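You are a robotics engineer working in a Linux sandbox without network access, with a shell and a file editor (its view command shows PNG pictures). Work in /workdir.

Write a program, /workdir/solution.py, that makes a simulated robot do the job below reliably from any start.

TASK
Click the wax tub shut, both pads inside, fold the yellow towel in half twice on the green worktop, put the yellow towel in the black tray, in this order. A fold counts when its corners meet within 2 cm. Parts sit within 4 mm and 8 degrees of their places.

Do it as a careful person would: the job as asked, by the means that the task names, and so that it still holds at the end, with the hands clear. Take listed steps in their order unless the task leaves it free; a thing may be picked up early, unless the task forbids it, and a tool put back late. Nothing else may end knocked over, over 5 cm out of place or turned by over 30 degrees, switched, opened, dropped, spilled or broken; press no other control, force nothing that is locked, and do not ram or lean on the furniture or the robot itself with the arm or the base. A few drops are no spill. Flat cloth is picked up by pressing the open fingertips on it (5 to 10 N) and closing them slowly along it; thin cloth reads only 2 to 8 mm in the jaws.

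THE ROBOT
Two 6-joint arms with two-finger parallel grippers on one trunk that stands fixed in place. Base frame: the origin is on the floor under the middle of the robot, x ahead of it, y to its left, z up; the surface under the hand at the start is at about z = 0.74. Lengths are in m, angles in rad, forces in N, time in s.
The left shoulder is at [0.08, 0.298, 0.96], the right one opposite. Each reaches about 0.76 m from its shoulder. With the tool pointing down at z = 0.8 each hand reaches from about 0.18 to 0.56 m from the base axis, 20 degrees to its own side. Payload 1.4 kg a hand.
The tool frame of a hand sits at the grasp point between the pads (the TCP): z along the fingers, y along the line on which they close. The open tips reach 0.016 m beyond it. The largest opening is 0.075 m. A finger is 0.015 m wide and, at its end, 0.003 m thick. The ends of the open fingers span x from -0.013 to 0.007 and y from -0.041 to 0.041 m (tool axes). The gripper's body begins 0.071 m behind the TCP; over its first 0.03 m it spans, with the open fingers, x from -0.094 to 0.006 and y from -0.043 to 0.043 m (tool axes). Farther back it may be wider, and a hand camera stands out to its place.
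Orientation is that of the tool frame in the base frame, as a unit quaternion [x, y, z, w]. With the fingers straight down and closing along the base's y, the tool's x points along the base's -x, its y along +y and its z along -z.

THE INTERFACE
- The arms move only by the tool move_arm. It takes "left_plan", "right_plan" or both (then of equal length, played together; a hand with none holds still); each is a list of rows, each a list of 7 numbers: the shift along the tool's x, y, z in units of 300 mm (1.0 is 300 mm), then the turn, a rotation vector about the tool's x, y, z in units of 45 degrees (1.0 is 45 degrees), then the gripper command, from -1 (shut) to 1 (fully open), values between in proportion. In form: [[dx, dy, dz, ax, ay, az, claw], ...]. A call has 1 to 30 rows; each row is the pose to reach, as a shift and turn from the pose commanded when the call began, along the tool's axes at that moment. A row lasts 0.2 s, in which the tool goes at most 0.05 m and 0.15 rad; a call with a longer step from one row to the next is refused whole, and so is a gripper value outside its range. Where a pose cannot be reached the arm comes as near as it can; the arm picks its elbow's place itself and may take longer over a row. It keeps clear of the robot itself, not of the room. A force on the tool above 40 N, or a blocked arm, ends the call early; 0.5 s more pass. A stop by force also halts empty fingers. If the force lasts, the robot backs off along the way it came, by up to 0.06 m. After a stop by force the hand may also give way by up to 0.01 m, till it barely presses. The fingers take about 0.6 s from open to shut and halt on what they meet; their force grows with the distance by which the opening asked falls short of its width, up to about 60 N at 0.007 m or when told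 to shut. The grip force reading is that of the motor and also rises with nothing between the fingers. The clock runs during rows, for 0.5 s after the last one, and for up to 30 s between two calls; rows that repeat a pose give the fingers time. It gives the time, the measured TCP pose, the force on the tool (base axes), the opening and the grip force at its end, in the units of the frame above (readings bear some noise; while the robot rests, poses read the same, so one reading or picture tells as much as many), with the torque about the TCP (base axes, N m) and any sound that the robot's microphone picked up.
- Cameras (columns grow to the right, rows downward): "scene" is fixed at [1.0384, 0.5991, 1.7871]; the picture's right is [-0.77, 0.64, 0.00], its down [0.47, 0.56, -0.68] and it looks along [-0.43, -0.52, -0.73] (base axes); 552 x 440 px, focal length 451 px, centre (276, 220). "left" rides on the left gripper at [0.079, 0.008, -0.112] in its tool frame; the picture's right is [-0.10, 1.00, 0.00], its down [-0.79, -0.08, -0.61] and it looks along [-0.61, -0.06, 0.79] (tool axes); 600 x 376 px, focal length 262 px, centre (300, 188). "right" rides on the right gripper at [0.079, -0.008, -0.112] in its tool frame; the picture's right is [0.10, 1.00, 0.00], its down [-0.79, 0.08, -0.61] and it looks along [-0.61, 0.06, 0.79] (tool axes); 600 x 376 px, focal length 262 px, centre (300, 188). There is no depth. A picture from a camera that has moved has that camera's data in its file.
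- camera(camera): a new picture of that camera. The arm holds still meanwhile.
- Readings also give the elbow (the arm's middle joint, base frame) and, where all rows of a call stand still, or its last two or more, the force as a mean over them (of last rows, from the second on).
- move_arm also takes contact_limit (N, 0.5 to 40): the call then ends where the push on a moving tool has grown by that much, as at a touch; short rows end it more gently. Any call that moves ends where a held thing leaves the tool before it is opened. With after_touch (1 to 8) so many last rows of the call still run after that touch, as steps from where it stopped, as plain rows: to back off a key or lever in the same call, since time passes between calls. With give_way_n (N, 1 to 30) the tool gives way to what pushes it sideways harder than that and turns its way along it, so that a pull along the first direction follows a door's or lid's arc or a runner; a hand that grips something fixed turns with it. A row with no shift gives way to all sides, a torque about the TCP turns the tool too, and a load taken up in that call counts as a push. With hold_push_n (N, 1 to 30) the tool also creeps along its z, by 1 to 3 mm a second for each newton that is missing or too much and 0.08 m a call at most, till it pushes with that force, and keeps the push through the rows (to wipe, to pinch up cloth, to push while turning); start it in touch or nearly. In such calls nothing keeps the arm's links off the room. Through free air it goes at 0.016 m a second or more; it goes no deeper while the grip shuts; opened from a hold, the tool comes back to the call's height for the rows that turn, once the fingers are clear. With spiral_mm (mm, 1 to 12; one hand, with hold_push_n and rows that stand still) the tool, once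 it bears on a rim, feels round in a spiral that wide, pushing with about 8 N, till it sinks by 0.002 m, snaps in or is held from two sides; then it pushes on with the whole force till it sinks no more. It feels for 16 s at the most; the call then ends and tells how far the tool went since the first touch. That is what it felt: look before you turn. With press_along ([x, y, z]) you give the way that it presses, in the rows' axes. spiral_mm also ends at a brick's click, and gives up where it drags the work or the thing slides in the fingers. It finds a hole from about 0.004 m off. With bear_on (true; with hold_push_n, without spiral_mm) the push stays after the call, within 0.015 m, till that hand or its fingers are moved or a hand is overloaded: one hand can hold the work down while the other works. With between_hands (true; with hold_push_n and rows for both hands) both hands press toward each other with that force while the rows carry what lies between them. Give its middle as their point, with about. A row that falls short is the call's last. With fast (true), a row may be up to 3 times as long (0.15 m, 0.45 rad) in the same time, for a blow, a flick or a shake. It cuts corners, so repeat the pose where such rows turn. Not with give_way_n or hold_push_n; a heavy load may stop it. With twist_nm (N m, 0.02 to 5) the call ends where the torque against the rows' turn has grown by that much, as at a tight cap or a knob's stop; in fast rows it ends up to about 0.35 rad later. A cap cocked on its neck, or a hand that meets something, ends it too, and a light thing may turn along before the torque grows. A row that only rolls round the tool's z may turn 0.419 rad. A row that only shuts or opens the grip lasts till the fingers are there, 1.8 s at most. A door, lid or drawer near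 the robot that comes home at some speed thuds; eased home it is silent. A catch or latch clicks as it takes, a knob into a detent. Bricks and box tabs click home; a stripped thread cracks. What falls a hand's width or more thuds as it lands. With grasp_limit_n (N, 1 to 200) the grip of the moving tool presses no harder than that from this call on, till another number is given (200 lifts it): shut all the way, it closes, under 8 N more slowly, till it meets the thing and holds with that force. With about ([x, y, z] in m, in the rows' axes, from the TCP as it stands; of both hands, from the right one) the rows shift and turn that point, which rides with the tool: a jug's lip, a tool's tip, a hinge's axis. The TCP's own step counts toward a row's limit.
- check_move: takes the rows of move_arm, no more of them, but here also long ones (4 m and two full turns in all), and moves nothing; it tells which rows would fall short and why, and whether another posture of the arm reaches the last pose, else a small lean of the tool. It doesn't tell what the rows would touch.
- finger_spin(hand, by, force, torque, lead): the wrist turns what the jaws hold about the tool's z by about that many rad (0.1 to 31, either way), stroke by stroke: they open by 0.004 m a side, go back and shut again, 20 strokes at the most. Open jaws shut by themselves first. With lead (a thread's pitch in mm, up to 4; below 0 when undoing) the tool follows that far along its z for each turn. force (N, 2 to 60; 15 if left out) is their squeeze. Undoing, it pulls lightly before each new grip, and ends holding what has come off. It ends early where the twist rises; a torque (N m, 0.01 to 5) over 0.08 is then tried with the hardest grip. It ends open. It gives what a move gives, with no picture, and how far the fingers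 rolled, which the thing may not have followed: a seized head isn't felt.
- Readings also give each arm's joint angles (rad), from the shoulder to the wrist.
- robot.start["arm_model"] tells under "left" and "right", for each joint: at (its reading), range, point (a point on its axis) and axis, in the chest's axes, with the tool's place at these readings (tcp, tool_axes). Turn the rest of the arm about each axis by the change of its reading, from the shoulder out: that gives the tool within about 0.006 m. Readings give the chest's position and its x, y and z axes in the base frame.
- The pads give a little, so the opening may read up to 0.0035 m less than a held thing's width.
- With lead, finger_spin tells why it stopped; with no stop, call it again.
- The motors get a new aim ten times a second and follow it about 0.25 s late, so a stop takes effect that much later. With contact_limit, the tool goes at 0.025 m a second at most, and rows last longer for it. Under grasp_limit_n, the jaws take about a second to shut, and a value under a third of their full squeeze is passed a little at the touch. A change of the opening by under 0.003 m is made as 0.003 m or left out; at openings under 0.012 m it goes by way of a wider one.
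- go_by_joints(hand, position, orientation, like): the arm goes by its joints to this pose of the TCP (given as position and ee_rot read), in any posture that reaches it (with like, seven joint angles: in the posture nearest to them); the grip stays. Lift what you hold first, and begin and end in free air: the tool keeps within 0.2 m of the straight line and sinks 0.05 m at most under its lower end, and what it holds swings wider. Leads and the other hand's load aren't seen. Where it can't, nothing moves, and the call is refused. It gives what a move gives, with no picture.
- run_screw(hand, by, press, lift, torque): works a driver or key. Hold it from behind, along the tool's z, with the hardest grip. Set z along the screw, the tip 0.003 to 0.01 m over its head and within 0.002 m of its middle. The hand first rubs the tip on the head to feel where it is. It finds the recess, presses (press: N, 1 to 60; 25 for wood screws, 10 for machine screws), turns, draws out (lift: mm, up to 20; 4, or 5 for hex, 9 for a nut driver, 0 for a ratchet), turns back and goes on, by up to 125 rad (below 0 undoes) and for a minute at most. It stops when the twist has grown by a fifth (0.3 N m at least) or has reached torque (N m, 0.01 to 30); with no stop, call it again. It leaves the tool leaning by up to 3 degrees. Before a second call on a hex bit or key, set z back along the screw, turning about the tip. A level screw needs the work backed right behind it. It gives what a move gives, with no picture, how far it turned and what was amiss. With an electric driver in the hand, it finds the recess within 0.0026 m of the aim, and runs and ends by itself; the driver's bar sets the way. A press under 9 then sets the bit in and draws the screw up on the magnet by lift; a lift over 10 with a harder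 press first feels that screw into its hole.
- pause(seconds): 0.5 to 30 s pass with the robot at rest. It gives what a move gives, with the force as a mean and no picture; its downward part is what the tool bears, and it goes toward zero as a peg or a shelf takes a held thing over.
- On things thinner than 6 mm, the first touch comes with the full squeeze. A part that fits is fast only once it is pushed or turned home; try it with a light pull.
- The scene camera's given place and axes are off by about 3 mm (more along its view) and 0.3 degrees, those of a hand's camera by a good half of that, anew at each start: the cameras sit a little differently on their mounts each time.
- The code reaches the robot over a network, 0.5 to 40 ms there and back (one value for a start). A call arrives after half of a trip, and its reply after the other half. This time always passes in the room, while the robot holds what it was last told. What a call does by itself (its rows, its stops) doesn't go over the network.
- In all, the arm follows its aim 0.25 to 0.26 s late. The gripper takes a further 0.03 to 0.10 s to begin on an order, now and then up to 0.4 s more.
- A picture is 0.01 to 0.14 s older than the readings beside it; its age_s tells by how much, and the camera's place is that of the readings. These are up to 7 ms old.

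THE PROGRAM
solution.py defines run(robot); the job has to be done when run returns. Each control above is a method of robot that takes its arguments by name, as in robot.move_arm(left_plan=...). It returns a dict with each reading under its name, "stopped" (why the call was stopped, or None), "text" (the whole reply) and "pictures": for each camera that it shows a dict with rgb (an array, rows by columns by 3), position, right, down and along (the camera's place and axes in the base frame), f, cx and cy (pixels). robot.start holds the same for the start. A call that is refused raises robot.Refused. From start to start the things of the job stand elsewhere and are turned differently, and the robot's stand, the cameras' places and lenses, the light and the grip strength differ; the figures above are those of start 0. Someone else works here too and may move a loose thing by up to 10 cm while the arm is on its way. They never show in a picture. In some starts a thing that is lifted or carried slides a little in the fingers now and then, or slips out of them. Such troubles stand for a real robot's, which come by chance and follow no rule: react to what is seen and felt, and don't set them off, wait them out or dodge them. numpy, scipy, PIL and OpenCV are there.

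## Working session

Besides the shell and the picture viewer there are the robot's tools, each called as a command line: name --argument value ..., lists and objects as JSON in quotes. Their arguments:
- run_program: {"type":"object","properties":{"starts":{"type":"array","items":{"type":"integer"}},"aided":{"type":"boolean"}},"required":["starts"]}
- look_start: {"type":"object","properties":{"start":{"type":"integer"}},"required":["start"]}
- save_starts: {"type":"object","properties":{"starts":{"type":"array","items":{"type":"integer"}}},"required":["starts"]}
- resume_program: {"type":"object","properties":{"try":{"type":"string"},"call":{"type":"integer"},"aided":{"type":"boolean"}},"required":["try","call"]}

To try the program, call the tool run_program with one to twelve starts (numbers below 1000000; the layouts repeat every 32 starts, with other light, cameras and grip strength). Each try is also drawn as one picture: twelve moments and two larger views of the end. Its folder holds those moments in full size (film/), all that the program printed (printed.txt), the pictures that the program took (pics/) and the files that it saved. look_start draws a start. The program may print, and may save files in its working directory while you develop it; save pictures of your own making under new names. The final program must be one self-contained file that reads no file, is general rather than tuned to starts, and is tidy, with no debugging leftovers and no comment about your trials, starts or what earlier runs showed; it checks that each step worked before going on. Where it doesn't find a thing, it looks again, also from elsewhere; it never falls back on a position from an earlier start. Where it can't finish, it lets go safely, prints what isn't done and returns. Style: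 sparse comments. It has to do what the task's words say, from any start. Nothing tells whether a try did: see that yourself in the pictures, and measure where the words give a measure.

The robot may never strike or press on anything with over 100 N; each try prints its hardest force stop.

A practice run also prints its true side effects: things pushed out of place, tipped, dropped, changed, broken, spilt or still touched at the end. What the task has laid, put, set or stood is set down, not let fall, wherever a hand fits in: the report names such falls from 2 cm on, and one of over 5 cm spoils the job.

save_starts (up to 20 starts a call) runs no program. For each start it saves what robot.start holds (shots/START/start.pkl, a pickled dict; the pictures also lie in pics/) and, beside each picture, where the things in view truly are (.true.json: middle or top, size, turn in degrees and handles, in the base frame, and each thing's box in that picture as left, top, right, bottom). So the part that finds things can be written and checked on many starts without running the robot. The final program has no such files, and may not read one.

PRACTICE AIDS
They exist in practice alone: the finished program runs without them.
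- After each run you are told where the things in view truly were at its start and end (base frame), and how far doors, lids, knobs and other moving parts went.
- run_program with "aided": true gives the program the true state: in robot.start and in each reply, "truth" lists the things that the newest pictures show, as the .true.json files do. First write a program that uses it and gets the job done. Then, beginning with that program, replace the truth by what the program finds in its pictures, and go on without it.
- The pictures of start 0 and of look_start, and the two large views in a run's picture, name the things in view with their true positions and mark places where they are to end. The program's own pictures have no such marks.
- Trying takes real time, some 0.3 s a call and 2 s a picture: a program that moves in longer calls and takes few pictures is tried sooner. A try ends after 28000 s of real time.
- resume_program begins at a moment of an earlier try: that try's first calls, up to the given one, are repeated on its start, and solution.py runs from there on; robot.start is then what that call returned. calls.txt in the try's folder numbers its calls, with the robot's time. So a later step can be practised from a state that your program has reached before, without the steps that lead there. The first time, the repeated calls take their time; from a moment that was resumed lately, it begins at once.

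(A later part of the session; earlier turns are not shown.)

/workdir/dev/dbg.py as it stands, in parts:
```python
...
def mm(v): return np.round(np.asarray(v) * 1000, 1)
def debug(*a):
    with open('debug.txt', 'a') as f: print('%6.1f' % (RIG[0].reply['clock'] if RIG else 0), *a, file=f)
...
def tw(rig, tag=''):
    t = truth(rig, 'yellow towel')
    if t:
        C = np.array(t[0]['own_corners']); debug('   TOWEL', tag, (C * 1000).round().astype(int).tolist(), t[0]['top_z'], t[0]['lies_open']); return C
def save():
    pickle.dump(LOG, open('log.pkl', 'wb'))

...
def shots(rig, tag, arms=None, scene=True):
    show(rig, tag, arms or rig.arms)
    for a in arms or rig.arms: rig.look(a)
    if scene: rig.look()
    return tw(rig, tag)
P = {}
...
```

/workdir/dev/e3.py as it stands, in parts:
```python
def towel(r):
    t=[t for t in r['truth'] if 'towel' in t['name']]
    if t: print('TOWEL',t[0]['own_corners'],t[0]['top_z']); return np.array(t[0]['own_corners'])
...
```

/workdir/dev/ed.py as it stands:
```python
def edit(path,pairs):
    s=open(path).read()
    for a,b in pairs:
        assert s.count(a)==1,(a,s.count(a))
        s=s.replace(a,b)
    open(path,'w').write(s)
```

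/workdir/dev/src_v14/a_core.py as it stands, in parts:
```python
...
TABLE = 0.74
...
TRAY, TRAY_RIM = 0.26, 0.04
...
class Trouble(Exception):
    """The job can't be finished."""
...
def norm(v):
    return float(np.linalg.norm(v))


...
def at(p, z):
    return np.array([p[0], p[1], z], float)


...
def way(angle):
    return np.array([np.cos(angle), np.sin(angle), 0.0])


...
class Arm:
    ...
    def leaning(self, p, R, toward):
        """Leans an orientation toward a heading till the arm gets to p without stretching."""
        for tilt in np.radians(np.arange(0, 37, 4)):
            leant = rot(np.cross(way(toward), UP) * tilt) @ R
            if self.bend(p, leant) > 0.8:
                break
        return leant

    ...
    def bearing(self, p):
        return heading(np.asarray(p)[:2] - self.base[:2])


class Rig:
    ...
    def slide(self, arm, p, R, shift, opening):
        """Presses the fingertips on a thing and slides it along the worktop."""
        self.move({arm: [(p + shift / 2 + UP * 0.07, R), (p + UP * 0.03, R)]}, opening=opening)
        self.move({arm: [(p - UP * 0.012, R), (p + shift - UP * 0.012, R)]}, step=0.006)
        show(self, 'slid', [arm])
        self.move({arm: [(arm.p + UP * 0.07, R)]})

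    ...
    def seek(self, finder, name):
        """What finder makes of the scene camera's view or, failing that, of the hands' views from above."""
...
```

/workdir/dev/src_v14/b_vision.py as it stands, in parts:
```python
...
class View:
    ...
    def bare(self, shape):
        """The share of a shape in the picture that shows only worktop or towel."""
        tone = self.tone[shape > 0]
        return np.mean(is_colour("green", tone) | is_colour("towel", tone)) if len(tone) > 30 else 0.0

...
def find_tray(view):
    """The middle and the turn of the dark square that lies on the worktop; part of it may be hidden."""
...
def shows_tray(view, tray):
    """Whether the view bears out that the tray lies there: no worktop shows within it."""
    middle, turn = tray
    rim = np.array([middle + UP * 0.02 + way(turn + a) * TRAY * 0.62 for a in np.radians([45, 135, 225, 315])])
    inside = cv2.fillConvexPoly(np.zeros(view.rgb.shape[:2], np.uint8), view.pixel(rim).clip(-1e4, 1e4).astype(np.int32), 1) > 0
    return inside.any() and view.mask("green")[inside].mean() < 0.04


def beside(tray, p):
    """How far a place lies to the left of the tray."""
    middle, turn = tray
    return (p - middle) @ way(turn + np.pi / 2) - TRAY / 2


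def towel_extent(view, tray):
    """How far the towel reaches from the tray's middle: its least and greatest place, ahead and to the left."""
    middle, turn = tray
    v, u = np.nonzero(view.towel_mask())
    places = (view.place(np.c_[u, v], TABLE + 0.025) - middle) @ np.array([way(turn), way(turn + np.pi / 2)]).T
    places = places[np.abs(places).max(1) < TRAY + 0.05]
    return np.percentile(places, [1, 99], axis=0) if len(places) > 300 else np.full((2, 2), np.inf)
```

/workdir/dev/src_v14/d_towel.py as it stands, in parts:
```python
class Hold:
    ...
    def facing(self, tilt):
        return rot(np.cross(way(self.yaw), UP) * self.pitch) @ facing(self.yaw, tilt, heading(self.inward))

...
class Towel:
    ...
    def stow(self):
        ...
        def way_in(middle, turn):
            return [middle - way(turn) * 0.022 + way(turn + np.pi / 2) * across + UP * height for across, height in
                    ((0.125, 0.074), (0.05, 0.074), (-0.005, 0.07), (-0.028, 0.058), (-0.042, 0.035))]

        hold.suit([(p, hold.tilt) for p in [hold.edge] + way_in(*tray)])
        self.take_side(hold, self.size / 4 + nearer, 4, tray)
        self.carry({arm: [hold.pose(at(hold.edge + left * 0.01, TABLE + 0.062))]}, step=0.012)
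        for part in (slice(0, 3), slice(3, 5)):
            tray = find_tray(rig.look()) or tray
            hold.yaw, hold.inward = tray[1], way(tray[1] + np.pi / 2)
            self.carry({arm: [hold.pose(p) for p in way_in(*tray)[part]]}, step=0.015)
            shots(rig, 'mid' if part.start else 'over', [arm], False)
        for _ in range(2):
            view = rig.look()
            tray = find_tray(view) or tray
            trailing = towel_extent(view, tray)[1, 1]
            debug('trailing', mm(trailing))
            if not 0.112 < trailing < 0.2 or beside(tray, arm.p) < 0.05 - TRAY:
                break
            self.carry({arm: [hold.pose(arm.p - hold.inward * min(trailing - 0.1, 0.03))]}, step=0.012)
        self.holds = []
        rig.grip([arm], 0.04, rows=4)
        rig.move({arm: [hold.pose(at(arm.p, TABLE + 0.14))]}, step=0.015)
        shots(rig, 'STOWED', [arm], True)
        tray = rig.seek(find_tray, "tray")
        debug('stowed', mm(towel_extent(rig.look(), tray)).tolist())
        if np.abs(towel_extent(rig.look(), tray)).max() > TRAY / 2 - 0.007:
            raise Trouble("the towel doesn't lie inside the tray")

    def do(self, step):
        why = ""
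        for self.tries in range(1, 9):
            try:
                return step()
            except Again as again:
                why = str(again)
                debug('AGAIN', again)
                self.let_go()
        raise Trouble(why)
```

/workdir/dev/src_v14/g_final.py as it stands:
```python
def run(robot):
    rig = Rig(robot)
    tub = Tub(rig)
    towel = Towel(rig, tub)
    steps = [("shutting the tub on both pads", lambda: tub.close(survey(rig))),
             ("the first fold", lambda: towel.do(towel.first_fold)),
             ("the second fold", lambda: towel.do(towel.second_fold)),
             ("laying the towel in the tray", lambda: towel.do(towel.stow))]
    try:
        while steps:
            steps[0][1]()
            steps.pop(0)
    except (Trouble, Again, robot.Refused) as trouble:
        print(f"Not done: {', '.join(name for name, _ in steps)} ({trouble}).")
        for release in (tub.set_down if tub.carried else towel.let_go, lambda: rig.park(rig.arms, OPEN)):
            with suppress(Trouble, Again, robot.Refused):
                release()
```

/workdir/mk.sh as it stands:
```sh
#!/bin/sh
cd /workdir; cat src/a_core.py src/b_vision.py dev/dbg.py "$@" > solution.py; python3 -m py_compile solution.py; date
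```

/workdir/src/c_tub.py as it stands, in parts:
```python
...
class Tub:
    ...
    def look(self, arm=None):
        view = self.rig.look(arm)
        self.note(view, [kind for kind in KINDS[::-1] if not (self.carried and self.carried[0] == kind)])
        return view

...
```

```bash
cd /workdir && cat src/f_main.py src/f_stow.py src/f_second.py src/e_survey.py; sed -n 1,96p dev/dbg.py; cat dev/final.py
```

```text
def run(robot):
    robot = Counted(robot)
    rig = Rig(robot)
    P.update(variant(robot))
    tub = Tub(rig)
    towel = Towel(rig, tub)
    left = ["shutting the tub on both pads", "the first fold", "the second fold", "laying the towel in the tray"]
    try:
        views = survey(rig)
        if not P.get('notub'): tub.close(views)
        left.pop(0)
        for step in (towel.first_fold, towel.second_fold, towel.stow):
            mark(rig, step.__name__, size=towel.size)
            towel.do(step)
            left.pop(0)
    except (Trouble, Again, robot.Refused) as trouble:
        print(f"Not done: {', '.join(left)} ({trouble}).")
        for release in (tub.set_down if tub.carried else towel.let_go, lambda: rig.park(rig.arms, OPEN)):
            with suppress(Trouble, Again, robot.Refused):
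                release()
    save()


def run(robot):
    rig, path = restore_any(robot)
    P.update(variant(key=0))
    towel = Towel(rig)
    towel.size = pickle.load(open(path, 'rb'))['state']['size']
    debug([l for l in open(path.replace('state_stow.pkl', 'debug.txt')) if 'TOWEL FOLD2' in l][-1].strip())
    debug('MARK stow')
    towel.do(towel.stow)


def run(robot):
    rig, path = restore_any(robot)
    P.update(variant(key='r'))
    towel = Towel(rig, Tub(rig))
    towel.size = pickle.load(open(path, 'rb'))['state']['size']
    try:
        for step in (towel.second_fold, towel.stow):
            debug('MARK', step.__name__)
            towel.do(step)
    except Trouble as e: print(e)
    save()


def survey(rig):
    """Views the worktop from several poses of each hand and calibrates the arms. Returns the views."""
    for _ in range(2):
        scene = rig.look()
        corners = towel_corners(scene)
        if corners is None:
            corners, scene = rig.seek(towel_corners, "towel"), rig.look()
        views = [scene] + [rig.look(arm) for arm in rig.arms]
        for ahead, aside, z, turn in ((0.02, 0.0, 0.97, 0.4), (0.1, 0.03, 0.9, 1.4), (0.0, 0.03, 0.87, -0.1)):
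            goals = {}
            for arm, corner in zip(rig.arms, corners):
                p, R = at(corner + [ahead, arm.side * aside, 0], z), facing(-arm.side * turn)
                p[0] = max(p[0], 0.28)
                while not arm.bend(p, R) and p[0] > 0.28:
                    p = p + 0.02 * unit(at(arm.base - p, 0))
                goals[arm] = [(p, R)]
            rig.move(goals, step=0.04, opening=0.0)
            views += [rig.look(arm) for arm in rig.arms]
        counts = calibrate(rig, views, corners)
        debug('calibrated', counts, [np.degrees(a.offsets).round(1) for a in rig.arms])
        if min(counts) >= 6:
            rig.park([rig.right])
            return views
        rig.park(rig.arms)
    raise Trouble("the cameras don't agree on where things lie")


import pickle, time
np.set_printoptions(precision=4, suppress=True, linewidth=200)
LOG = []
RIG = []
def mm(v): return np.round(np.asarray(v) * 1000, 1)
def debug(*a):
    with open('debug.txt', 'a') as f: print('%6.1f' % (RIG[0].reply['clock'] if RIG else 0), *a, file=f)
_take, _look, _play = Rig.take, Rig.look, Rig.play
def take(self, reply):
    RIG[:] = [self]
    _take(self, reply)
    self.truth = reply.get('truth')
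    LOG.append(('move', {k: v for k, v in reply.items() if k != 'pictures'}))
    if reply['stopped']: debug('STOP', reply['stopped'])
    extra = [l for l in reply['text'].split('\n') if not l.startswith(('left_', 'right_', 'clock', 'chest', 'left joints', 'right joints', 'stopped', 'stops so far'))]
    if extra: debug('TEXT', extra)
def play(self, plans, **o):
    q0 = {a.name: a.motor for a in plans}
    r = _play(self, plans, **o)
    LOG.append(('play', {a.name: dict(q0=q0[a.name], cmd=np.array([x[0] for x in p]), q=a.motor, force=a.force) for a, p in plans.items()}, r))
    return r
def look(self, arm=None):
    name = arm.name if arm else 'scene'
    if arm and not self.rested:
        self.take(self.robot.pause(seconds=0.7)); self.rested = True
    r = self.robot.camera(camera=name)
    if 'heard' in r.get('text', ''): debug('CAMTEXT', r['text'])
    self.truth = r.get('truth')
    v = View(r['pictures'][name], arm, self.scene_fix)
    LOG.append(('pic', name, r['pictures'][name], dict(p=v.p, R=v.R, hand=arm and (arm.p, arm.R, arm.width), fix=[(a.offsets, a.shift) for a in self.arms], scene_fix=self.scene_fix), r.get('truth'), self.reply['clock']))
    return v
Rig.take, Rig.look, Rig.play = take, look, play
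def truth(rig, name):
    return [t for t in getattr(rig, 'truth', None) or [] if t['name'] == name]
def true_foot(rig, kind, near):
    T = truth(rig, {'pad': 'wax pad', 'tub': 'wax tub', 'lid': 'tub lid'}[kind])
    if not T: return ''
    t = min(T, key=lambda t: norm(np.array(t['centre']) - near))
    return 'TRUE %s tilt %s' % (mm([*t['centre'][:2], t['foot_top_z'][0]]), t['tilt'])
def show(rig, tag='', arms=None):
    s = tag
    for a in arms or rig.arms[:1]:
        s += ' | %s tip %s F %s w %.1f g %.0f' % (a.name[0], mm(a.p), a.force.round(1), a.width * 1000, rig.reply[a.name + '_grip_force'])
    debug(s)
def tw(rig, tag=''):
    t = truth(rig, 'yellow towel')
    if t:
        C = np.array(t[0]['own_corners']); debug('   TOWEL', tag, (C * 1000).round().astype(int).tolist(), t[0]['top_z'], t[0]['lies_open']); return C
def save():
    pickle.dump(LOG, open('log.pkl', 'wb'))

LAYOUTS = [[0.304, 0.104, 0.693, -0.206], [0.344, 0.162, 0.754, -0.119], [0.322, 0.102, 0.712, -0.206], [0.281, -0.003, 0.699, -0.273], [0.281, 0.003, 0.673, -0.303], [0.25, 0.155, 0.652, -0.137], [0.381, 0.1, 0.781, -0.196], [0.272, 0.014, 0.674, -0.278], [0.32, 0.005, 0.708, -0.306], [0.3, 0.155, 0.704, -0.135], [0.315, 0.097, 0.684, -0.236], [0.306, 0.124, 0.7, -0.179], [0.289, 0.209, 0.671, -0.109], [0.38, 0.248, 0.725, -0.111], [0.256, 0.057, 0.663, -0.228], [0.287, -0.008, 0.699, -0.286], [0.258, 0.206, 0.635, -0.119], [0.351, 0.201, 0.728, -0.124], [0.271, 0.052, 0.661, -0.257], [0.394, 0.059, 0.796, -0.234], [0.264, 0.123, 0.653, -0.187], [0.256, 0.098, 0.659, -0.193], [0.233, 0.148, 0.631, -0.151], [0.313, 0.134, 0.731, -0.135], [0.25, 0.113, 0.647, -0.186], [0.319, 0.12, 0.715, -0.181], [0.254, 0.202, 0.652, -0.095], [0.297, -0.015, 0.724, -0.269], [0.223, 0.053, 0.649, -0.204], [0.27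, 0.229, 0.666, -0.072], [0.264, 0.147, 0.664, -0.148], [0.361, 0.144, 0.757, -0.157]]
def which(robot):
    C = towel_corners(View(robot.start['pictures']['scene']))
    return int(np.argmin(np.linalg.norm(np.array(LAYOUTS) - np.r_[C[0, :2], C[2, :2]], axis=1)))
class Counted:
    def __init__(self, robot, n=0): self.r, self.n, self.start, self.Refused = robot, n, robot.start, robot.Refused
    def __getattr__(self, name):
        def call(**k):
            self.n += name != 'check_move'
            return getattr(self.r, name)(**k)
        return call
def mark(rig, name, **state):
    robot, rig.robot = rig.robot, None
    pickle.dump(dict(n=robot.n, rig={k: v for k, v in rig.__dict__.items() if k not in ('left', 'right', 'arms')}, arms=[a.__dict__ for a in rig.arms], state=state), open('state_%s.pkl' % name, 'wb'))
    rig.robot = robot
    debug('MARK', name, robot.n)
def restore(robot, path):
    S = pickle.load(open(path, 'rb'))
    rig = Rig.__new__(Rig); rig.__dict__.update(S['rig'])
    rig.arms = rig.left, rig.right = Arm.__new__(Arm), Arm.__new__(Arm)
    for a, d in zip(rig.arms, S['arms']): a.__dict__.update(d)
    rig.robot = Counted(robot, S['n']); RIG[:] = [rig]
    return rig, S['state']
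def shots(rig, tag, arms=None, scene=True):
    show(rig, tag, arms or rig.arms)
    for a in arms or rig.arms: rig.look(a)
    if scene: rig.look()
    return tw(rig, tag)
P = {}
def variant(robot=None, key=None):
    D = eval(open('/workdir/dev/variants.txt').read())
    v = dict(D.get('all', {}), **D.get(which(robot) if key is None else key, {}))
    debug('VARIANT', v)
    return v
def restore_any(robot):
    import glob
    for path in sorted(glob.glob('/workdir/runs/*/state_*.pkl'))[::-1]:
        r = pickle.load(open(path, 'rb'))['rig']['reply']
        if abs(r['clock'] - robot.start['clock']) < 0.35 and norm(np.array(r['right_position']) - robot.start['right_position']) < 0.002:
            rig, state = restore(robot, path)
            debug('RESTORED', path)
            return rig, path
    raise RuntimeError('no state')
import re, sys
parts = ['a_core', 'b_vision', 'c_tub', 'd_towel', 'e_survey', 'g_final']
text = '\n\n\n'.join(open(f'/workdir/src/{p}.py').read().strip('\n') for p in parts) + '\n'
lines = [l for l in text.split('\n') if not re.match(r'\s*(debug|show|shots|tw)\(', l)]
text = re.sub(r'\n{4,}', '\n\n\n', '\n'.join(lines))
open(sys.argv[1] if len(sys.argv) > 1 else '/workdir/solution.py', 'w').write(text)
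```

```bash
cd /workdir && sed -n 1,310p src/a_core.py
```

```text
"""Put two wax pads in their tub, click its lid shut, fold the towel twice and lay it in the tray."""
from contextlib import suppress
from itertools import islice, product

import cv2
import numpy as np
from scipy.optimize import least_squares
from scipy.spatial.transform import Rotation

TABLE = 0.74
CLOTH = TABLE + 0.004
UP = np.array([0.0, 0.0, 1.0])
OPEN = 0.075
TIP = np.array([0.002, 0.0, 0.016])
JOINTS = [0, 1, 3, 4, 5, 6]
# Per joint: the lag that friction causes, the play in the gears (rad) and the stiffness (N m / rad).
LAG = np.array([0.006, 0.022, 0.015, 0.011, 0.007, 0.009])
PLAY = np.array([0.0033, 0.0017, 0.0004, 0.0008, 0.0016, 0.0019])
STIFF = np.array([80.0, 80.0, 80.0, 40.0, 10.0, 10.0])
CARRY = TABLE + 0.105
RIM, LID_SEAT = 0.064, 0.052
TRAY, TRAY_RIM = 0.26, 0.04
GRIP_HEIGHT = {"pad": 0.007, "lid": 0.0045}
SQUEEZE = {"pad": 25, "lid": 45}
# By layers of cloth: what the jaws have to read at the first grip, the second and so on.
LEAST_WIDTHS = {1: (0.0018, 0.0018, 0.0014), 2: (0.005, 0.005, 0.004), 4: (0.0114, 0.0112, 0.011, 0.0104, 0.0096, 0.0077)}
# Grips on the folded towel: how far before the middle of its fold, how much is taken in, and the hand's tilt.
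STACK_GRIPS = [(0.028, 0.068, 0.22), (0.028, 0.068, 0.26), (0.016, 0.068, 0.22), (0.04, 0.064, 0.24)]
# Round things as cylinders: radius, bottom, top.
SHAPES = {
    "pad": [(0.0225, 0.001, 0.016)],
    "lid": [(0.030, 0.0, 0.015)],
    "tub": [(0.027, 0.0, 0.064), (0.029, 0.049, 0.051)],
    "mouth": [(0.0247, RIM, RIM)],
}
KINDS = ("pad", "lid", "tub")


class Trouble(Exception):
    """The job can't be finished."""


    """A step failed and is worth another try."""


def rot(v):
    return Rotation.from_rotvec(v).as_matrix()


def rotvec(R):
    return Rotation.from_matrix(R).as_rotvec()


def norm(v):
    return float(np.linalg.norm(v))


def unit(v):
    return np.asarray(v, float) / max(norm(v), 1e-9)


def at(p, z):
    return np.array([p[0], p[1], z], float)


def heading(v):
    return float(np.arctan2(v[1], v[0]))


def way(angle):
    return np.array([np.cos(angle), np.sin(angle), 0.0])


def facing(yaw, tilt=0.0, toward=None):
    """Fingers down, the camera looking along yaw; the fingers lean by tilt toward a heading."""
    lean = np.cross(way(yaw if toward is None else toward), UP)
    return rot(lean * tilt) @ rot(UP * yaw) @ np.diag([-1.0, 1.0, -1.0])


class Arm:
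    """Kinematics of one arm; offsets and shift take the motors' readings to the hand's true pose."""

    def __init__(self, name, start):
        model = start["arm_model"][name]
        chest = np.array(start["chest position"])
        self.name = name
        self.side = 1 if name == "left" else -1
        self.zero = np.array(model["at"])[JOINTS]
        self.low, self.high = np.array(model["range"])[JOINTS].T
        self.low[2] = 0.38
        self.points = np.array(model["point"])[JOINTS] + chest
        self.axes = np.array([unit(model["axis"][j]) for j in JOINTS])
        self.tcp = np.array(model["tcp"]) + chest
        self.frame = Rotation.from_matrix(np.array(model["tool_axes"]).T).as_matrix()
        self.base = at(self.points[0], 0)
        self.offsets, self.shift = np.zeros(6), np.zeros(3)
        self.opening = OPEN
        self.q = self.zero
        self.update(start)
        self.sent, self.adrift = self.motor, False

    def update(self, reply):
        q = np.array(reply[self.name + "_joint angles"])[JOINTS]
        p, _, J = self.chain(q)
        self.motor = q + np.linalg.pinv(J[:3]) @ (reply[self.name + "_position"] - p)
        self.q = np.clip(self.q, self.motor - PLAY, self.motor + PLAY)
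        self.width, self.squeeze = reply[self.name + "_grip_width"], reply[self.name + "_grip_force"]
        self.force = np.array(reply.get(self.name + "_mean force", reply[self.name + "_contact_force"]))

    @property
    def p(self):
        return self.fk(self.q)[0]

    @property
    def R(self):
        return self.fk(self.q)[1]

    def chain(self, q):
        """The TCP's pose as the robot reckons it, and its Jacobian."""
        R, t = np.eye(3), np.zeros(3)
        points, axes = np.zeros((6, 3)), np.zeros((6, 3))
        for i, turn in enumerate(rot(self.axes * (q - self.zero)[:, None])):
            points[i], axes[i] = R @ self.points[i] + t, R @ self.axes[i]
            t = t + R @ (self.points[i] - turn @ self.points[i])
            R = R @ turn
        p = R @ self.tcp + t
        return p, R @ self.frame, np.vstack([np.cross(axes, p - points).T, axes.T])

    def fk(self, q):
        """The true pose of the point between the fingertips, and its Jacobian."""
        p, R, J = self.chain(q + self.offsets)
        J[:3] += np.cross(J[3:].T, R @ TIP).T
        return p + R @ TIP + self.shift, R, J

    def ik(self, p, R, q):
        weight = np.array([1, 1, 1, 0.3, 0.3, 0.3])
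        for _ in range(40):
            now_p, now_R, J = self.fk(q)
            error = np.r_[p - now_p, rotvec(R @ now_R.T)] * weight
            if norm(error) < 2e-5:
                break
            J = J * weight[:, None]
            step = J.T @ np.linalg.solve(J @ J.T + 2e-5 * np.eye(6), error)
            stuck = np.where(step > 0, q >= self.high, q <= self.low)
            if stuck.any():
                step = np.linalg.lstsq(J * ~stuck, error, rcond=1e-3)[0]
            q = np.clip(q + step * min(1, 0.3 / max(np.abs(step).max(), 1e-9)), self.low, self.high)
        return q, norm(error)

    def bend(self, p, R, margin=0.08):
        """The elbow's angle at a pose; 0 if the pose is out of reach."""
        q, error = self.ik(p, R, np.array([-self.bearing(p), 0.7, 1.4, 0.8, 1.57, 0.0]))
        return q[2] * (error < 3e-4 and np.all(q > self.low + margin) and np.all(q < self.high - margin))

    def leaning(self, p, R, toward):
        """Leans an orientation toward a heading till the arm gets to p without stretching."""
        for tilt in np.radians(np.arange(0, 37, 4)):
            leant = rot(np.cross(way(toward), UP) * tilt) @ R
            if self.bend(p, leant) > 0.8:
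                break
        return leant

    def lag(self, q):
        """How far each joint trails its command; the shoulder's friction grows with its load."""
        lag = LAG + PLAY
        lag[1] += 0.045 * (norm(self.chain(q)[0][:2] - self.base[:2]) - 0.4)
        return lag

    def bearing(self, p):
        return heading(np.asarray(p)[:2] - self.base[:2])


class Rig:
    """Moves the soft arms; commands lead each joint by its friction lag."""

    def __init__(self, robot):
        self.robot = robot
        self.left, self.right = Arm("left", robot.start), Arm("right", robot.start)
        self.arms = (self.left, self.right)
        self.scene_fix = np.zeros(6)
        self.reply = robot.start
        self.snapped, self.rested = False, True

    def take(self, reply):
        self.reply, self.rested = reply, False
        self.snapped |= "snap" in str(reply.get("heard"))
        for arm in self.arms:
            arm.update(reply)

    def play(self, plans, **options):
        """plans: for each arm, rows of (joint angles, opening). Returns why it stopped early, if it did."""
        rows = {arm: [(arm.sent, arm.opening)] for arm in plans}
        for i in range(len(next(iter(plans.values())))):
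            now = {arm: np.clip(plan[i][0], arm.low + 0.01, arm.high - 0.01) for arm, plan in plans.items()}
            ends = [(arm.chain(rows[arm][-1][0]), arm.chain(q)) for arm, q in now.items()]
            parts = 1 + int(max(max(norm(a[0] - b[0]) / 0.045, norm(rotvec(a[1].T @ b[1])) / 0.14) for a, b in ends))
            for arm, q in now.items():
                rows[arm] += [(part, plans[arm][i][1]) for part in np.linspace(rows[arm][-1][0], q, parts + 1)[1:]]
        for first in range(1, len(next(iter(rows.values()))), 30):
            call = {}
            for arm in rows:
                p0, R0, _ = arm.chain(arm.sent)
                call[arm.name + "_plan"] = []
                for q, opening in rows[arm][first:first + 30]:
                    p, R, _ = arm.chain(q)
                    row = np.r_[R0.T @ (p - p0) / 0.3, rotvec(R0.T @ R) / (np.pi / 4), np.clip(2 * opening / OPEN - 1, -1, 1)]
                    call[arm.name + "_plan"].append(row.tolist())
            self.take(self.robot.move_arm(**call, **options))
            stop = self.reply["stopped"] or ("out of reach" if "out of reach" in self.reply["text"] else None)
            for arm in rows:
                arm.sent, arm.opening = rows[arm][first:first + 30][-1]
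            if stop:
                for arm in rows:
                    arm.sent, arm.opening, arm.adrift = arm.motor, rows[arm][first][1], True
                return stop
        return None

    def anchor(self, arm):
        """Rows count from the last command, which is unknown once a call has ended early; this sets it anew."""
        p, R, _ = arm.chain(arm.sent)
        with suppress(self.robot.Refused):
            self.take(self.robot.go_by_joints(hand=arm.name, position=p.tolist(), like=np.insert(arm.sent, 2, 0).tolist(),
                                              orientation=Rotation.from_matrix(R).as_quat().tolist()))
            arm.adrift = False
            debug('anchored', mm(arm.chain(arm.motor)[0] - p))

    def move(self, paths, step=0.03, hold=1, opening=None, **options):
        """paths: for each arm, the same number of (fingertip position, orientation) waypoints."""
        for arm in paths:
            if arm.adrift and arm.p[2] > TABLE + 0.085:
                self.anchor(arm)
        poses = {arm: [] for arm in paths}
        last = {arm: (arm.p, arm.R) for arm in paths}
        for i in range(len(next(iter(paths.values())))):
            turns = {arm: rotvec(last[arm][1].T @ paths[arm][i][1]) for arm in paths}
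            parts = 1 + int(max(max(norm(paths[a][i][0] - last[a][0]) / step, norm(turns[a]) / min(0.13, 6 * step))
                                for a in paths))
            for arm in paths:
                p0, R0 = last[arm]
                for t in np.arange(1, parts + 1) / parts:
                    poses[arm].append((p0 + (paths[arm][i][0] - p0) * t, R0 @ rot(turns[arm] * t)))
                last[arm] = paths[arm][i]
        plans = {}
        for arm in paths:
            q, reached, lead, plan = arm.q, arm.q, np.zeros(6), []
            for p, R in poses[arm]:
                q, error = arm.ik(p, R, q)
                if error > 0.02:
                    raise Again("a place is out of reach")
                moved = np.abs(q - reached) > 0.003
                lead = np.where(moved, np.sign(q - reached), lead)
                reached = np.where(moved, q, reached)
                plan.append((q + lead * arm.lag(q), arm.opening if opening is None else opening))
            plans[arm] = plan + plan[-1:] * hold
        return self.play(plans, **options)

    def creep(self, aims):
        """Eases the joints' commands over to these angles."""
        rows = 2 + int(max(np.max(np.abs(aim - arm.motor) - arm.lag(arm.q)) for arm, aim in aims.items()).clip(0) / 0.01)
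        plans = {}
        for arm, aim in aims.items():
            taut = arm.motor + np.clip(aim - arm.motor, -0.7 * arm.lag(arm.q), 0.7 * arm.lag(arm.q))
            plans[arm] = [(q, arm.opening) for q in np.linspace(taut, aim, rows)]
        return self.play(plans)

    def settle(self, goals, across=0.001, height=0.002, tries=6):
        """Creeps up on fingertip positions: the shoulder sets the height, the wrist the rest; the elbow is too jerky."""
        last = {arm: np.zeros(6) for arm in goals}
        for _ in range(tries):
            aims = {}
            for arm, goal in goals.items():
                p, _, J = arm.fk(arm.q)
                error, step = goal - p, np.zeros(6)
                if abs(error[2]) > height:
                    step[[1, 3, 4]] = np.linalg.lstsq(J[:3, [1, 3, 4]], error, rcond=0.02)[0]
                elif norm(error[:2]) > across:
                    step[3:5] = np.linalg.lstsq(J[:2, 3:5], error[:2], rcond=0.02)[0]
                step = np.clip(step, -0.08, 0.08) * (np.abs(step) > 0.002)
                if step.any():
                    fresh = arm.q + step + np.sign(step) * arm.lag(arm.q) * np.where(step * last[arm] < 0, 0.75, 0.9)
                    further = arm.sent + np.sign(step) * np.clip(np.abs(step), 0.0035, 0.012)
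                    aims[arm] = np.where(step == 0, arm.motor, np.where(step * last[arm] > 0, further, fresh))
                last[arm] = step
            if not aims or self.creep(aims):
                break

    def allows(self, arm, poses):
        """Whether the arm gets to these poses, one after another, clear of the robot itself."""
        if not all(arm.bend(p, R) for p, R in poses):
            return False
        if min((p - 0.13 * R[:, 2])[0] for p, R in poses) > 0.33:
            return True
        p0, R0, _ = arm.chain(arm.sent)
        q, rows = arm.q, []
        for p, R in poses:
            q = arm.ik(p - [0.01, 0, 0.012], R, q)[0]
            p, R, _ = arm.chain(q)
            rows.append(np.r_[R0.T @ (p - p0) / 0.3, rotvec(R0.T @ R) / (np.pi / 4), 1].tolist())
        return "fall short" not in self.robot.check_move(**{arm.name + "_plan": rows})["text"]

    def bearing_on(self, arm, force):
        """Joint commands that make the fingertips push with this force where they stand."""
        give = arm.fk(arm.q)[2][:3].T @ force / STIFF
        return arm.motor + give + np.clip(give, -LAG, LAG)

    def grip(self, arms, opening, rows=3, **options):
        return self.play({arm: [(arm.motor, w) for w in np.linspace(arm.opening, opening, rows + 1)[1:]] + [(arm.motor, opening)]
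                          for arm in arms}, **options)
```

```bash
cd /workdir && python3 - <<'E'
exec(open('dev/ed.py').read())
edit('src/b_vision.py',[('''def beside(tray, p):''','''def follow_tray(view, tray):
    """Where the tray lies now. The arms are as dark as it is, so a big change counts only if its old place is bare."""
    now = find_tray(view) or tray
    near = norm(now[0] - tray[0]) < 0.025 and abs(now[1] - tray[1]) < 0.08
    return now if near or not shows_tray(view, tray) else tray


def beside(tray, p):''')])
edit('src/d_towel.py',[('tray = find_tray(rig.look()) or tray','tray = follow_tray(rig.look(), tray)'),
('tray = find_tray(view) or tray','tray = follow_tray(view, tray)'),
('''        shots(rig, 'STOWED', [arm], True)
        tray = rig.seek(find_tray, "tray")
        debug('stowed', mm(towel_extent(rig.look(), tray)).tolist())
        if np.abs(towel_extent(rig.look(), tray)).max() > TRAY / 2 - 0.007:
            raise Trouble("the towel doesn't lie inside the tray")
''','''        shots(rig, 'STOWED', [arm], True)

    def tuck_in(self):
        """Checks that the towel lies inside the tray; if it rides up a wall, it is slid toward the middle."""
        rig, arm = self.rig, self.rig.right
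        for tries_left in range(2, -1, -1):
            middle, turn = tray = rig.seek(find_tray, "tray")
            extent = towel_extent(rig.look(), tray)
            debug('stowed', mm(extent).tolist())
            tw(rig, 'TUCK')
            if np.abs(extent).max() < TRAY / 2 - 0.007:
                return
            if not tries_left or not 0.005 < norm(extent.mean(0)) < 0.065:
                raise Trouble("the towel doesn't lie inside the tray")
            shift = -extent.mean(0) @ [way(turn), way(turn + np.pi / 2)]
            p = at(middle, TABLE + 0.018)
            rig.slide(arm, p, arm.leaning(p + shift, facing(turn), arm.bearing(p)), shift, 0.05)
''')])
edit('src/g_final.py',[('''lambda: towel.do(towel.stow))]''','''lambda: towel.do(towel.stow)),
             ("getting it wholly inside", lambda: towel.do(towel.tuck_in))]''')])
edit('src/f_main.py',[('towel.second_fold, towel.stow)','towel.second_fold, towel.stow, towel.tuck_in)'),('"laying the towel in the tray"]','"laying the towel in the tray", "tuck"]')])
open('src/f_skew.py','w').write('''

_follow = follow_tray
FIRST = []
def follow_tray(view, tray):
    if not FIRST: FIRST.append(tray)
    dx, dy, dt = P.get('skew', (0, 0, 0))
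    return FIRST[0][0] + np.array([dx, dy, 0]), FIRST[0][1] + dt
''')
open('dev/variants.txt','w').write(repr({'all':dict(notub=1),22:dict(skew=(0,-0.03,-0.45)),6:dict(skew=(0.05,0,0)),7:dict(skew=(-0.05,0,0)),8:dict(skew=(0,0.06,0)),9:dict(skew=(0,-0.045,0)),10:dict(skew=(0.04,0.04,0.2))}))
E
./mk.sh src/c_tub.py src/d_towel.py src/e_survey.py src/f_skew.py src/f_main.py
```

```text
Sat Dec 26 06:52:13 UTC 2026
```

run_program --starts '[662,646,647,648,649,650]' --aided true

```text
start 662: the program ran to its end; ended at 184 s after 154 calls; force stops 0; side effects: none; picture: runs/177_start662/film.png
truly, at the start (base frame, m): wax tub middle [0.308, 0.513, 0.772], turned -179.0 degrees; wax pad middle [0.348, 0.246, 0.748], turned 36.0 degrees; wax pad middle [0.491, 0.424, 0.748], turned 131.0 degrees; tub lid middle [0.335, 0.374, 0.747], turned -47.0 degrees; yellow towel middle [0.431, 0.003, 0.744], its own corners [[0.233, 0.148, 0.744], [0.276, -0.192, 0.743], [0.631, -0.151, 0.745], [0.584, 0.202, 0.744]], 98% lying open; green worktop top [0.502, 0.0, 0.74], turned -90.0 degrees; black tray top [0.36, -0.35, 0.744], turned -90.0 degrees
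truly, at the end (base frame, m): wax tub middle [0.308, 0.513, 0.772], turned -179.0 degrees; wax pad middle [0.348, 0.246, 0.748], turned 36.0 degrees; wax pad middle [0.491, 0.424, 0.748], turned 131.0 degrees; tub lid middle [0.335, 0.374, 0.747], turned -47.0 degrees; yellow towel middle [0.359, -0.363, 0.756], its own corners [[0.467, -0.309, 0.752], [0.465, -0.304, 0.757], [0.471, -0.322, 0.762], [0.465, -0.305, 0.748]], 27% lying open; green worktop top [0.502, 0.0, 0.74], turned -90.0 degrees; black tray top [0.36, -0.35, 0.744], turned -90.0 degrees; black tray middle [0.36, -0.35, 0.76], turned -90.0 degrees

start 646: the program ran to its end; ended at 173 s after 138 calls; force stops 0; side effects: none; picture: runs/177_start646/film.png
truly, at the start (base frame, m): wax tub middle [0.393, 0.368, 0.772], turned -162.0 degrees; wax pad middle [0.691, 0.274, 0.748], turned 167.0 degrees; wax pad middle [0.41, 0.271, 0.748], turned 81.0 degrees; tub lid middle [0.443, 0.183, 0.747], turned 58.0 degrees; yellow towel middle [0.58, -0.044, 0.744], its own corners [[0.381, 0.1, 0.744], [0.426, -0.241, 0.743], [0.781, -0.197, 0.745], [0.731, 0.156, 0.744]], 98% lying open; green worktop top [0.652, -0.05, 0.74], turned -90.0 degrees; black tray top [0.51, -0.4, 0.744], turned -90.0 degrees
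truly, at the end (base frame, m): wax tub middle [0.393, 0.368, 0.772], turned -162.0 degrees; wax pad middle [0.691, 0.274, 0.748], turned 167.0 degrees; wax pad middle [0.41, 0.271, 0.748], turned 81.0 degrees; tub lid middle [0.443, 0.183, 0.747], turned 58.0 degrees; yellow towel middle [0.553, -0.395, 0.758], its own corners [[0.619, -0.295, 0.753], [0.623, -0.291, 0.758], [0.625, -0.304, 0.768], [0.623, -0.295, 0.747]], 25% lying open; green worktop top [0.652, -0.05, 0.74], turned -90.0 degrees; black tray top [0.51, -0.4, 0.744], turned -90.0 degrees; black tray middle [0.51, -0.4, 0.76], turned -90.0 degrees

start 647: the program ran to its end; ended at 149 s after 131 calls; force stops 0; side effects: none; picture: runs/177_start647/film.png
truly, at the start (base frame, m): wax tub middle [0.348, 0.074, 0.772], turned -9.0 degrees; wax pad middle [0.602, 0.16, 0.748], turned -11.0 degrees; wax pad middle [0.492, 0.323, 0.748], turned -154.0 degrees; tub lid middle [0.326, 0.177, 0.747], turned -41.0 degrees; yellow towel middle [0.472, -0.128, 0.744], its own corners [[0.272, 0.014, 0.744], [0.32, -0.326, 0.743], [0.674, -0.278, 0.745], [0.621, 0.073, 0.744]], 98% lying open; green worktop top [0.602, -0.15, 0.74], turned -90.0 degrees; black tray top [0.46, -0.5, 0.744], turned -90.0 degrees
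truly, at the end (base frame, m): wax tub middle [0.348, 0.074, 0.772], turned -9.0 degrees; wax pad middle [0.602, 0.16, 0.748], turned -11.0 degrees; wax pad middle [0.492, 0.323, 0.748], turned -154.0 degrees; tub lid middle [0.326, 0.177, 0.747], turned -41.0 degrees; yellow towel middle [0.423, -0.507, 0.757], its own corners [[0.502, -0.422, 0.752], [0.509, -0.417, 0.753], [0.507, -0.426, 0.765], [0.503, -0.419, 0.747]], 25% lying open; green worktop top [0.602, -0.15, 0.74], turned -90.0 degrees; black tray top [0.46, -0.5, 0.744], turned -90.0 degrees; black tray middle [0.46, -0.5, 0.76], turned -90.0 degrees

start 648: the program ran to its end; ended at 149 s after 131 calls; force stops 0; side effects: none; picture: runs/177_start648/film.png
truly, at the start (base frame, m): wax tub middle [0.557, 0.339, 0.772], turned 72.0 degrees; wax pad middle [0.404, 0.113, 0.748], turned 67.0 degrees; wax pad middle [0.491, 0.164, 0.748], turned -9.0 degrees; tub lid middle [0.35, 0.249, 0.747], turned 66.0 degrees; yellow towel middle [0.513, -0.146, 0.744], its own corners [[0.32, 0.005, 0.744], [0.352, -0.336, 0.743], [0.708, -0.306, 0.745], [0.672, 0.048, 0.744]], 97% lying open; green worktop top [0.602, -0.15, 0.74], turned -90.0 degrees; black tray top [0.46, -0.5, 0.744], turned -90.0 degrees
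truly, at the end (base frame, m): wax tub middle [0.557, 0.339, 0.772], turned 72.0 degrees; wax pad middle [0.404, 0.113, 0.748], turned 67.0 degrees; wax pad middle [0.491, 0.164, 0.748], turned -9.0 degrees; tub lid middle [0.35, 0.249, 0.747], turned 66.0 degrees; yellow towel middle [0.47, -0.455, 0.758], its own corners [[0.549, -0.38, 0.774], [0.549, -0.368, 0.785], [0.553, -0.382, 0.788], [0.55, -0.376, 0.77]], 24% lying open; green worktop top [0.602, -0.15, 0.74], turned -90.0 degrees; black tray top [0.46, -0.5, 0.744], turned -90.0 degrees; black tray middle [0.46, -0.5, 0.76], turned -90.0 degrees

start 649: the program ran to its end; ended at 164 s after 138 calls; force stops 0; side effects: none; picture: runs/177_start649/film.png
truly, at the start (base frame, m): wax tub middle [0.337, 0.311, 0.772], turned 58.0 degrees; wax pad middle [0.194, 0.422, 0.748], turned -1.0 degrees; wax pad middle [0.479, 0.297, 0.748], turned -117.0 degrees; tub lid middle [0.306, 0.437, 0.747], turned -92.0 degrees; yellow towel middle [0.501, 0.014, 0.744], its own corners [[0.3, 0.155, 0.744], [0.351, -0.185, 0.743], [0.704, -0.135, 0.745], [0.649, 0.216, 0.744]], 97% lying open; green worktop top [0.502, 0.0, 0.74], turned -90.0 degrees; black tray top [0.36, -0.35, 0.744], turned -90.0 degrees; black tray middle [0.36, -0.35, 0.76], turned -90.0 degrees
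truly, at the end (base frame, m): wax tub middle [0.337, 0.311, 0.772], turned 58.0 degrees; wax pad middle [0.194, 0.422, 0.748], turned -1.0 degrees; wax pad middle [0.479, 0.297, 0.748], turned -117.0 degrees; tub lid middle [0.306, 0.437, 0.747], turned -92.0 degrees; yellow towel middle [0.369, -0.372, 0.756], its own corners [[0.443, -0.275, 0.752], [0.439, -0.27, 0.757], [0.444, -0.284, 0.764], [0.439, -0.274, 0.747]], 26% lying open; green worktop top [0.502, 0.0, 0.74], turned -90.0 degrees; black tray top [0.36, -0.35, 0.744], turned -90.0 degrees; black tray middle [0.36, -0.35, 0.76], turned -90.0 degrees

start 650: the program ran to its end; ended at 169 s after 141 calls; force stops 0; side effects: none; picture: runs/177_start650/film.png
truly, at the start (base frame, m): wax tub middle [0.26, 0.135, 0.772], turned 89.0 degrees; wax pad middle [0.366, 0.168, 0.748], turned 50.0 degrees; wax pad middle [0.507, 0.201, 0.748], turned -69.0 degrees; tub lid middle [0.209, 0.361, 0.747], turned -91.0 degrees; yellow towel middle [0.499, -0.065, 0.744], its own corners [[0.315, 0.097, 0.744], [0.327, -0.246, 0.743], [0.684, -0.236, 0.745], [0.669, 0.119, 0.744]], 98% lying open; green worktop top [0.502, -0.1, 0.74], turned -90.0 degrees; black tray top [0.36, -0.45, 0.744], turned -90.0 degrees; black tray middle [0.36, -0.45, 0.76], turned -90.0 degrees
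truly, at the end (base frame, m): wax tub middle [0.26, 0.135, 0.772], turned 89.0 degrees; wax pad middle [0.366, 0.168, 0.748], turned 50.0 degrees; wax pad middle [0.507, 0.201, 0.748], turned -69.0 degrees; tub lid middle [0.209, 0.361, 0.747], turned -91.0 degrees; yellow towel middle [0.399, -0.411, 0.759], its own corners [[0.442, -0.329, 0.79], [0.441, -0.321, 0.804], [0.446, -0.335, 0.807], [0.444, -0.325, 0.784]], 24% lying open; green worktop top [0.502, -0.1, 0.74], turned -90.0 degrees; black tray top [0.36, -0.45, 0.744], turned -90.0 degrees; black tray middle [0.36, -0.45, 0.76], turned -90.0 degrees
```

```bash
cd /workdir && for d in runs/177_*; do echo $d; grep -E "TOWEL (FOLD2|TUCK)|stowed|slid|trailing|AGAIN" $d/debug.txt; done; python3 - <<'E'
from PIL import Image
import glob
D=sorted(glob.glob('/workdir/runs/177_*'))
W=Image.new('RGB',(1620,800))
for i,d in enumerate(D):
    im=Image.open(d+'/film.png').crop((640,600,1280,1000)).resize((540,400)); W.paste(im,(i%3*540,i//3*400))
W.save('/tmp/a.png')
E
```

```text
runs/177_start646
  76.5 slid | r tip [466.1 -10.4 747.9] F [-4.7 -6.4  7.5] w 50.5 g 1
  78.0 AGAIN the towel lies too close to the tray
 131.7    TOWEL FOLD2 [[543, -7, 748], [546, -5, 753], [545, -12, 762], [546, -6, 743]] 0.773 0.26
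 165.2 trailing 100.3
 172.9 stowed [[-43.7, -92.7], [116.2, 97.7]]
 172.9    TOWEL TUCK [[619, -295, 753], [623, -291, 758], [625, -304, 768], [623, -295, 747]] 0.8 0.25
runs/177_start647
 109.3    TOWEL FOLD2 [[488, -50, 749], [493, -43, 750], [485, -48, 762], [491, -48, 743]] 0.774 0.26
 141.3 trailing 86.0
 148.8 stowed [[-118.8, -93.6], [63.2, 85.9]]
 148.8    TOWEL TUCK [[502, -422, 752], [509, -417, 753], [507, -426, 765], [503, -419, 747]] 0.776 0.25
runs/177_start648
 107.3    TOWEL FOLD2 [[488, -50, 748], [488, -40, 750], [488, -49, 762], [491, -44, 743]] 0.773 0.26
 140.8 trailing 56.9
 148.8 stowed [[-76.8, -44.7], [102.0, 116.9]]
 148.8    TOWEL TUCK [[549, -380, 774], [549, -368, 785], [553, -382, 788], [550, -376, 770]] 0.791 0.24
runs/177_start649
 115.5    TOWEL FOLD2 [[504, 49, 749], [505, 51, 755], [504, 39, 764], [504, 51, 743]] 0.773 0.26
 147.9 trailing 92.9
 154.8 stowed [[-91.3, -127.3], [96.1, 50.3]]
 154.8    TOWEL TUCK [[439, -302, 752], [435, -297, 757], [441, -311, 764], [435, -301, 747]] 0.796 0.24
 160.6 slid | r tip [ 356.9 -324.3  754.5] F [ 2.2 -3.   4.7] w 49.7 g 0
 163.5 stowed [[-80.2, -111.3], [104.1, 73.4]]
 163.5    TOWEL TUCK [[443, -275, 752], [439, -270, 757], [444, -284, 764], [439, -274, 747]] 0.778 0.26
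runs/177_start650
 116.7    TOWEL FOLD2 [[494, -65, 748], [495, -63, 754], [496, -76, 764], [494, -63, 743]] 0.773 0.26
 156.3 trailing 78.5
 168.9 stowed [[-54.4, -61.4], [114.4, 119.3]]
 168.9    TOWEL TUCK [[442, -329, 790], [441, -321, 804], [446, -335, 807], [444, -325, 784]] 0.807 0.24
runs/177_start662
 125.6    TOWEL FOLD2 [[513, 50, 748], [506, 56, 753], [512, 48, 759], [510, 52, 743]] 0.772 0.26
 159.9 trailing 105.6
 167.5 stowed [[-106.4, -155.5], [104.6, 81.3]]
 167.5    TOWEL TUCK [[462, -336, 752], [460, -331, 757], [467, -349, 762], [459, -332, 748]] 0.804 0.25
 173.3 slid | r tip [ 352.7 -330.1  756.7] F [ 2.3 -2.9  6.2] w 49.8 g 0
 176.2 stowed [[-101.4, -126.6], [106.3, 100.7]]
 176.2    TOWEL TUCK [[466, -313, 752], [464, -308, 757], [471, -326, 762], [464, -309, 748]] 0.778 0.27
 181.2 slid | r tip [ 352.2 -350.1  756.4] F [ 2.6 -2.8  6.2] w 49.8 g 0
 184.1 stowed [[-102.5, -119.7], [106.7, 105.6]]
 184.1    TOWEL TUCK [[467, -309, 752], [465, -304, 757], [471, -322, 762], [465, -305, 748]] 0.776 0.27
```

View /tmp/a.png

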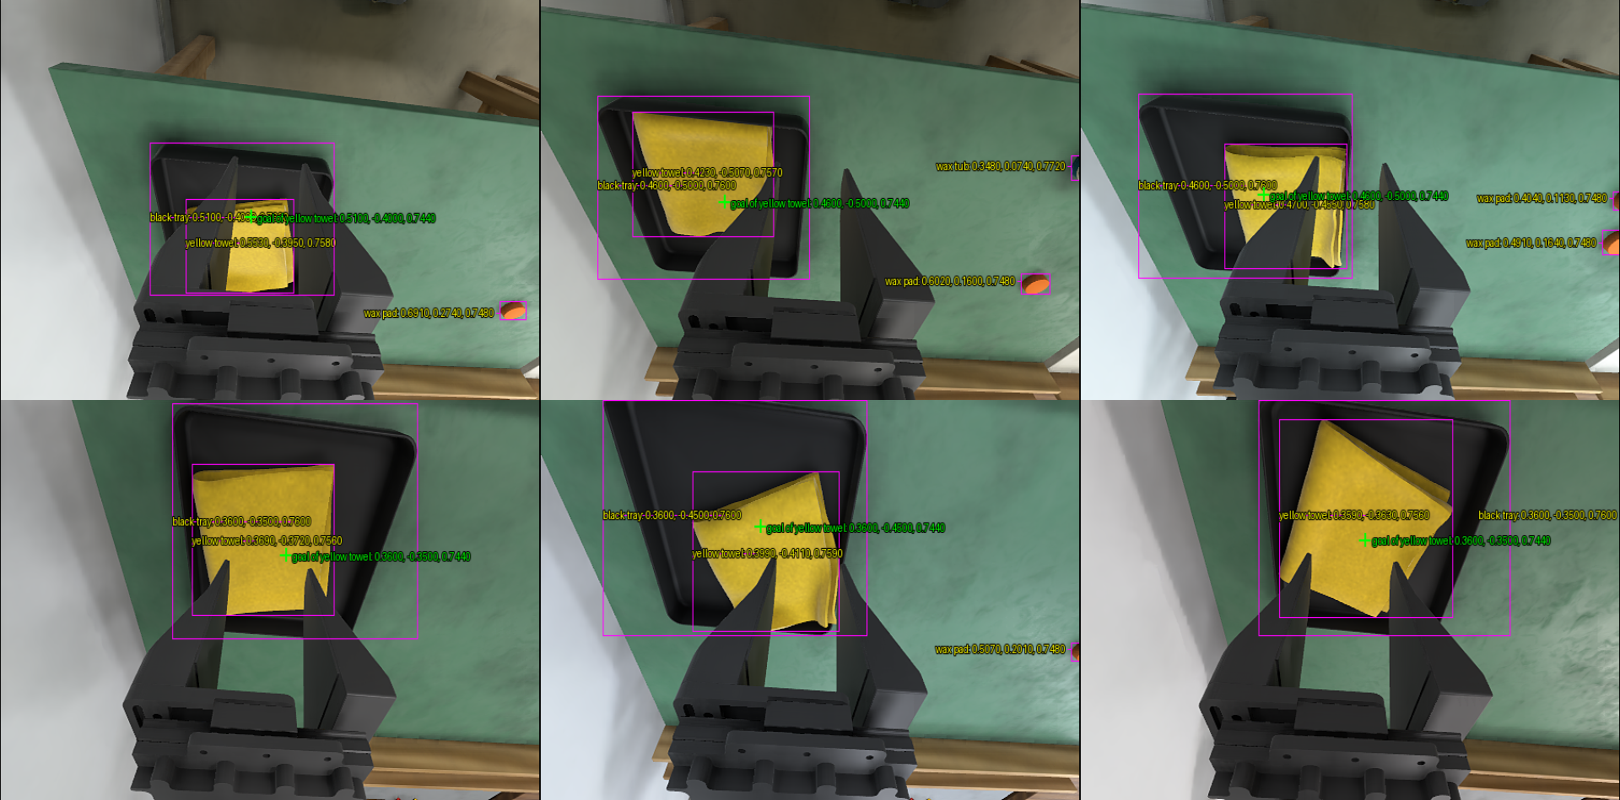

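```bash
cd /workdir && python3 - <<'E'
exec(open('dev/ed.py').read())
edit('src/d_towel.py',[('''            if np.abs(extent).max() < TRAY / 2 - 0.007:
                return
            if not tries_left or not 0.005 < norm(extent.mean(0)) < 0.065:
                raise Trouble("the towel doesn't lie inside the tray")
            shift = -extent.mean(0) @ [way(turn), way(turn + np.pi / 2)]
''','''            off = extent.mean(0)
            if np.abs(extent).max() < TRAY / 2 - 0.007 and (norm(off) < 0.025 or not tries_left):
                return
            if not tries_left or not 0.005 < np.abs(off).max() < 0.075:
                raise Trouble("the towel doesn't lie inside the tray")
            shift = np.clip(-off, -0.045, 0.045) @ [way(turn), way(turn + np.pi / 2)]
'''),('if it rides up a wall, it is slid','if it lies against a wall, it is slid')])
open('dev/variants.txt','w').write(repr({'all':dict(notub=1),22:dict(skew=(-0.06,0.03,0.3)),6:dict(skew=(0.06,0,0)),7:dict(skew=(-0.06,-0.04,0)),8:dict(skew=(0,0.06,0)),9:dict(skew=(0,0.085,0)),10:dict(skew=(0.04,0.04,0.2))}))
E
./mk.sh src/c_tub.py src/d_towel.py src/e_survey.py src/f_skew.py src/f_main.py
```

```text
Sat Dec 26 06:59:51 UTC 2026
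```

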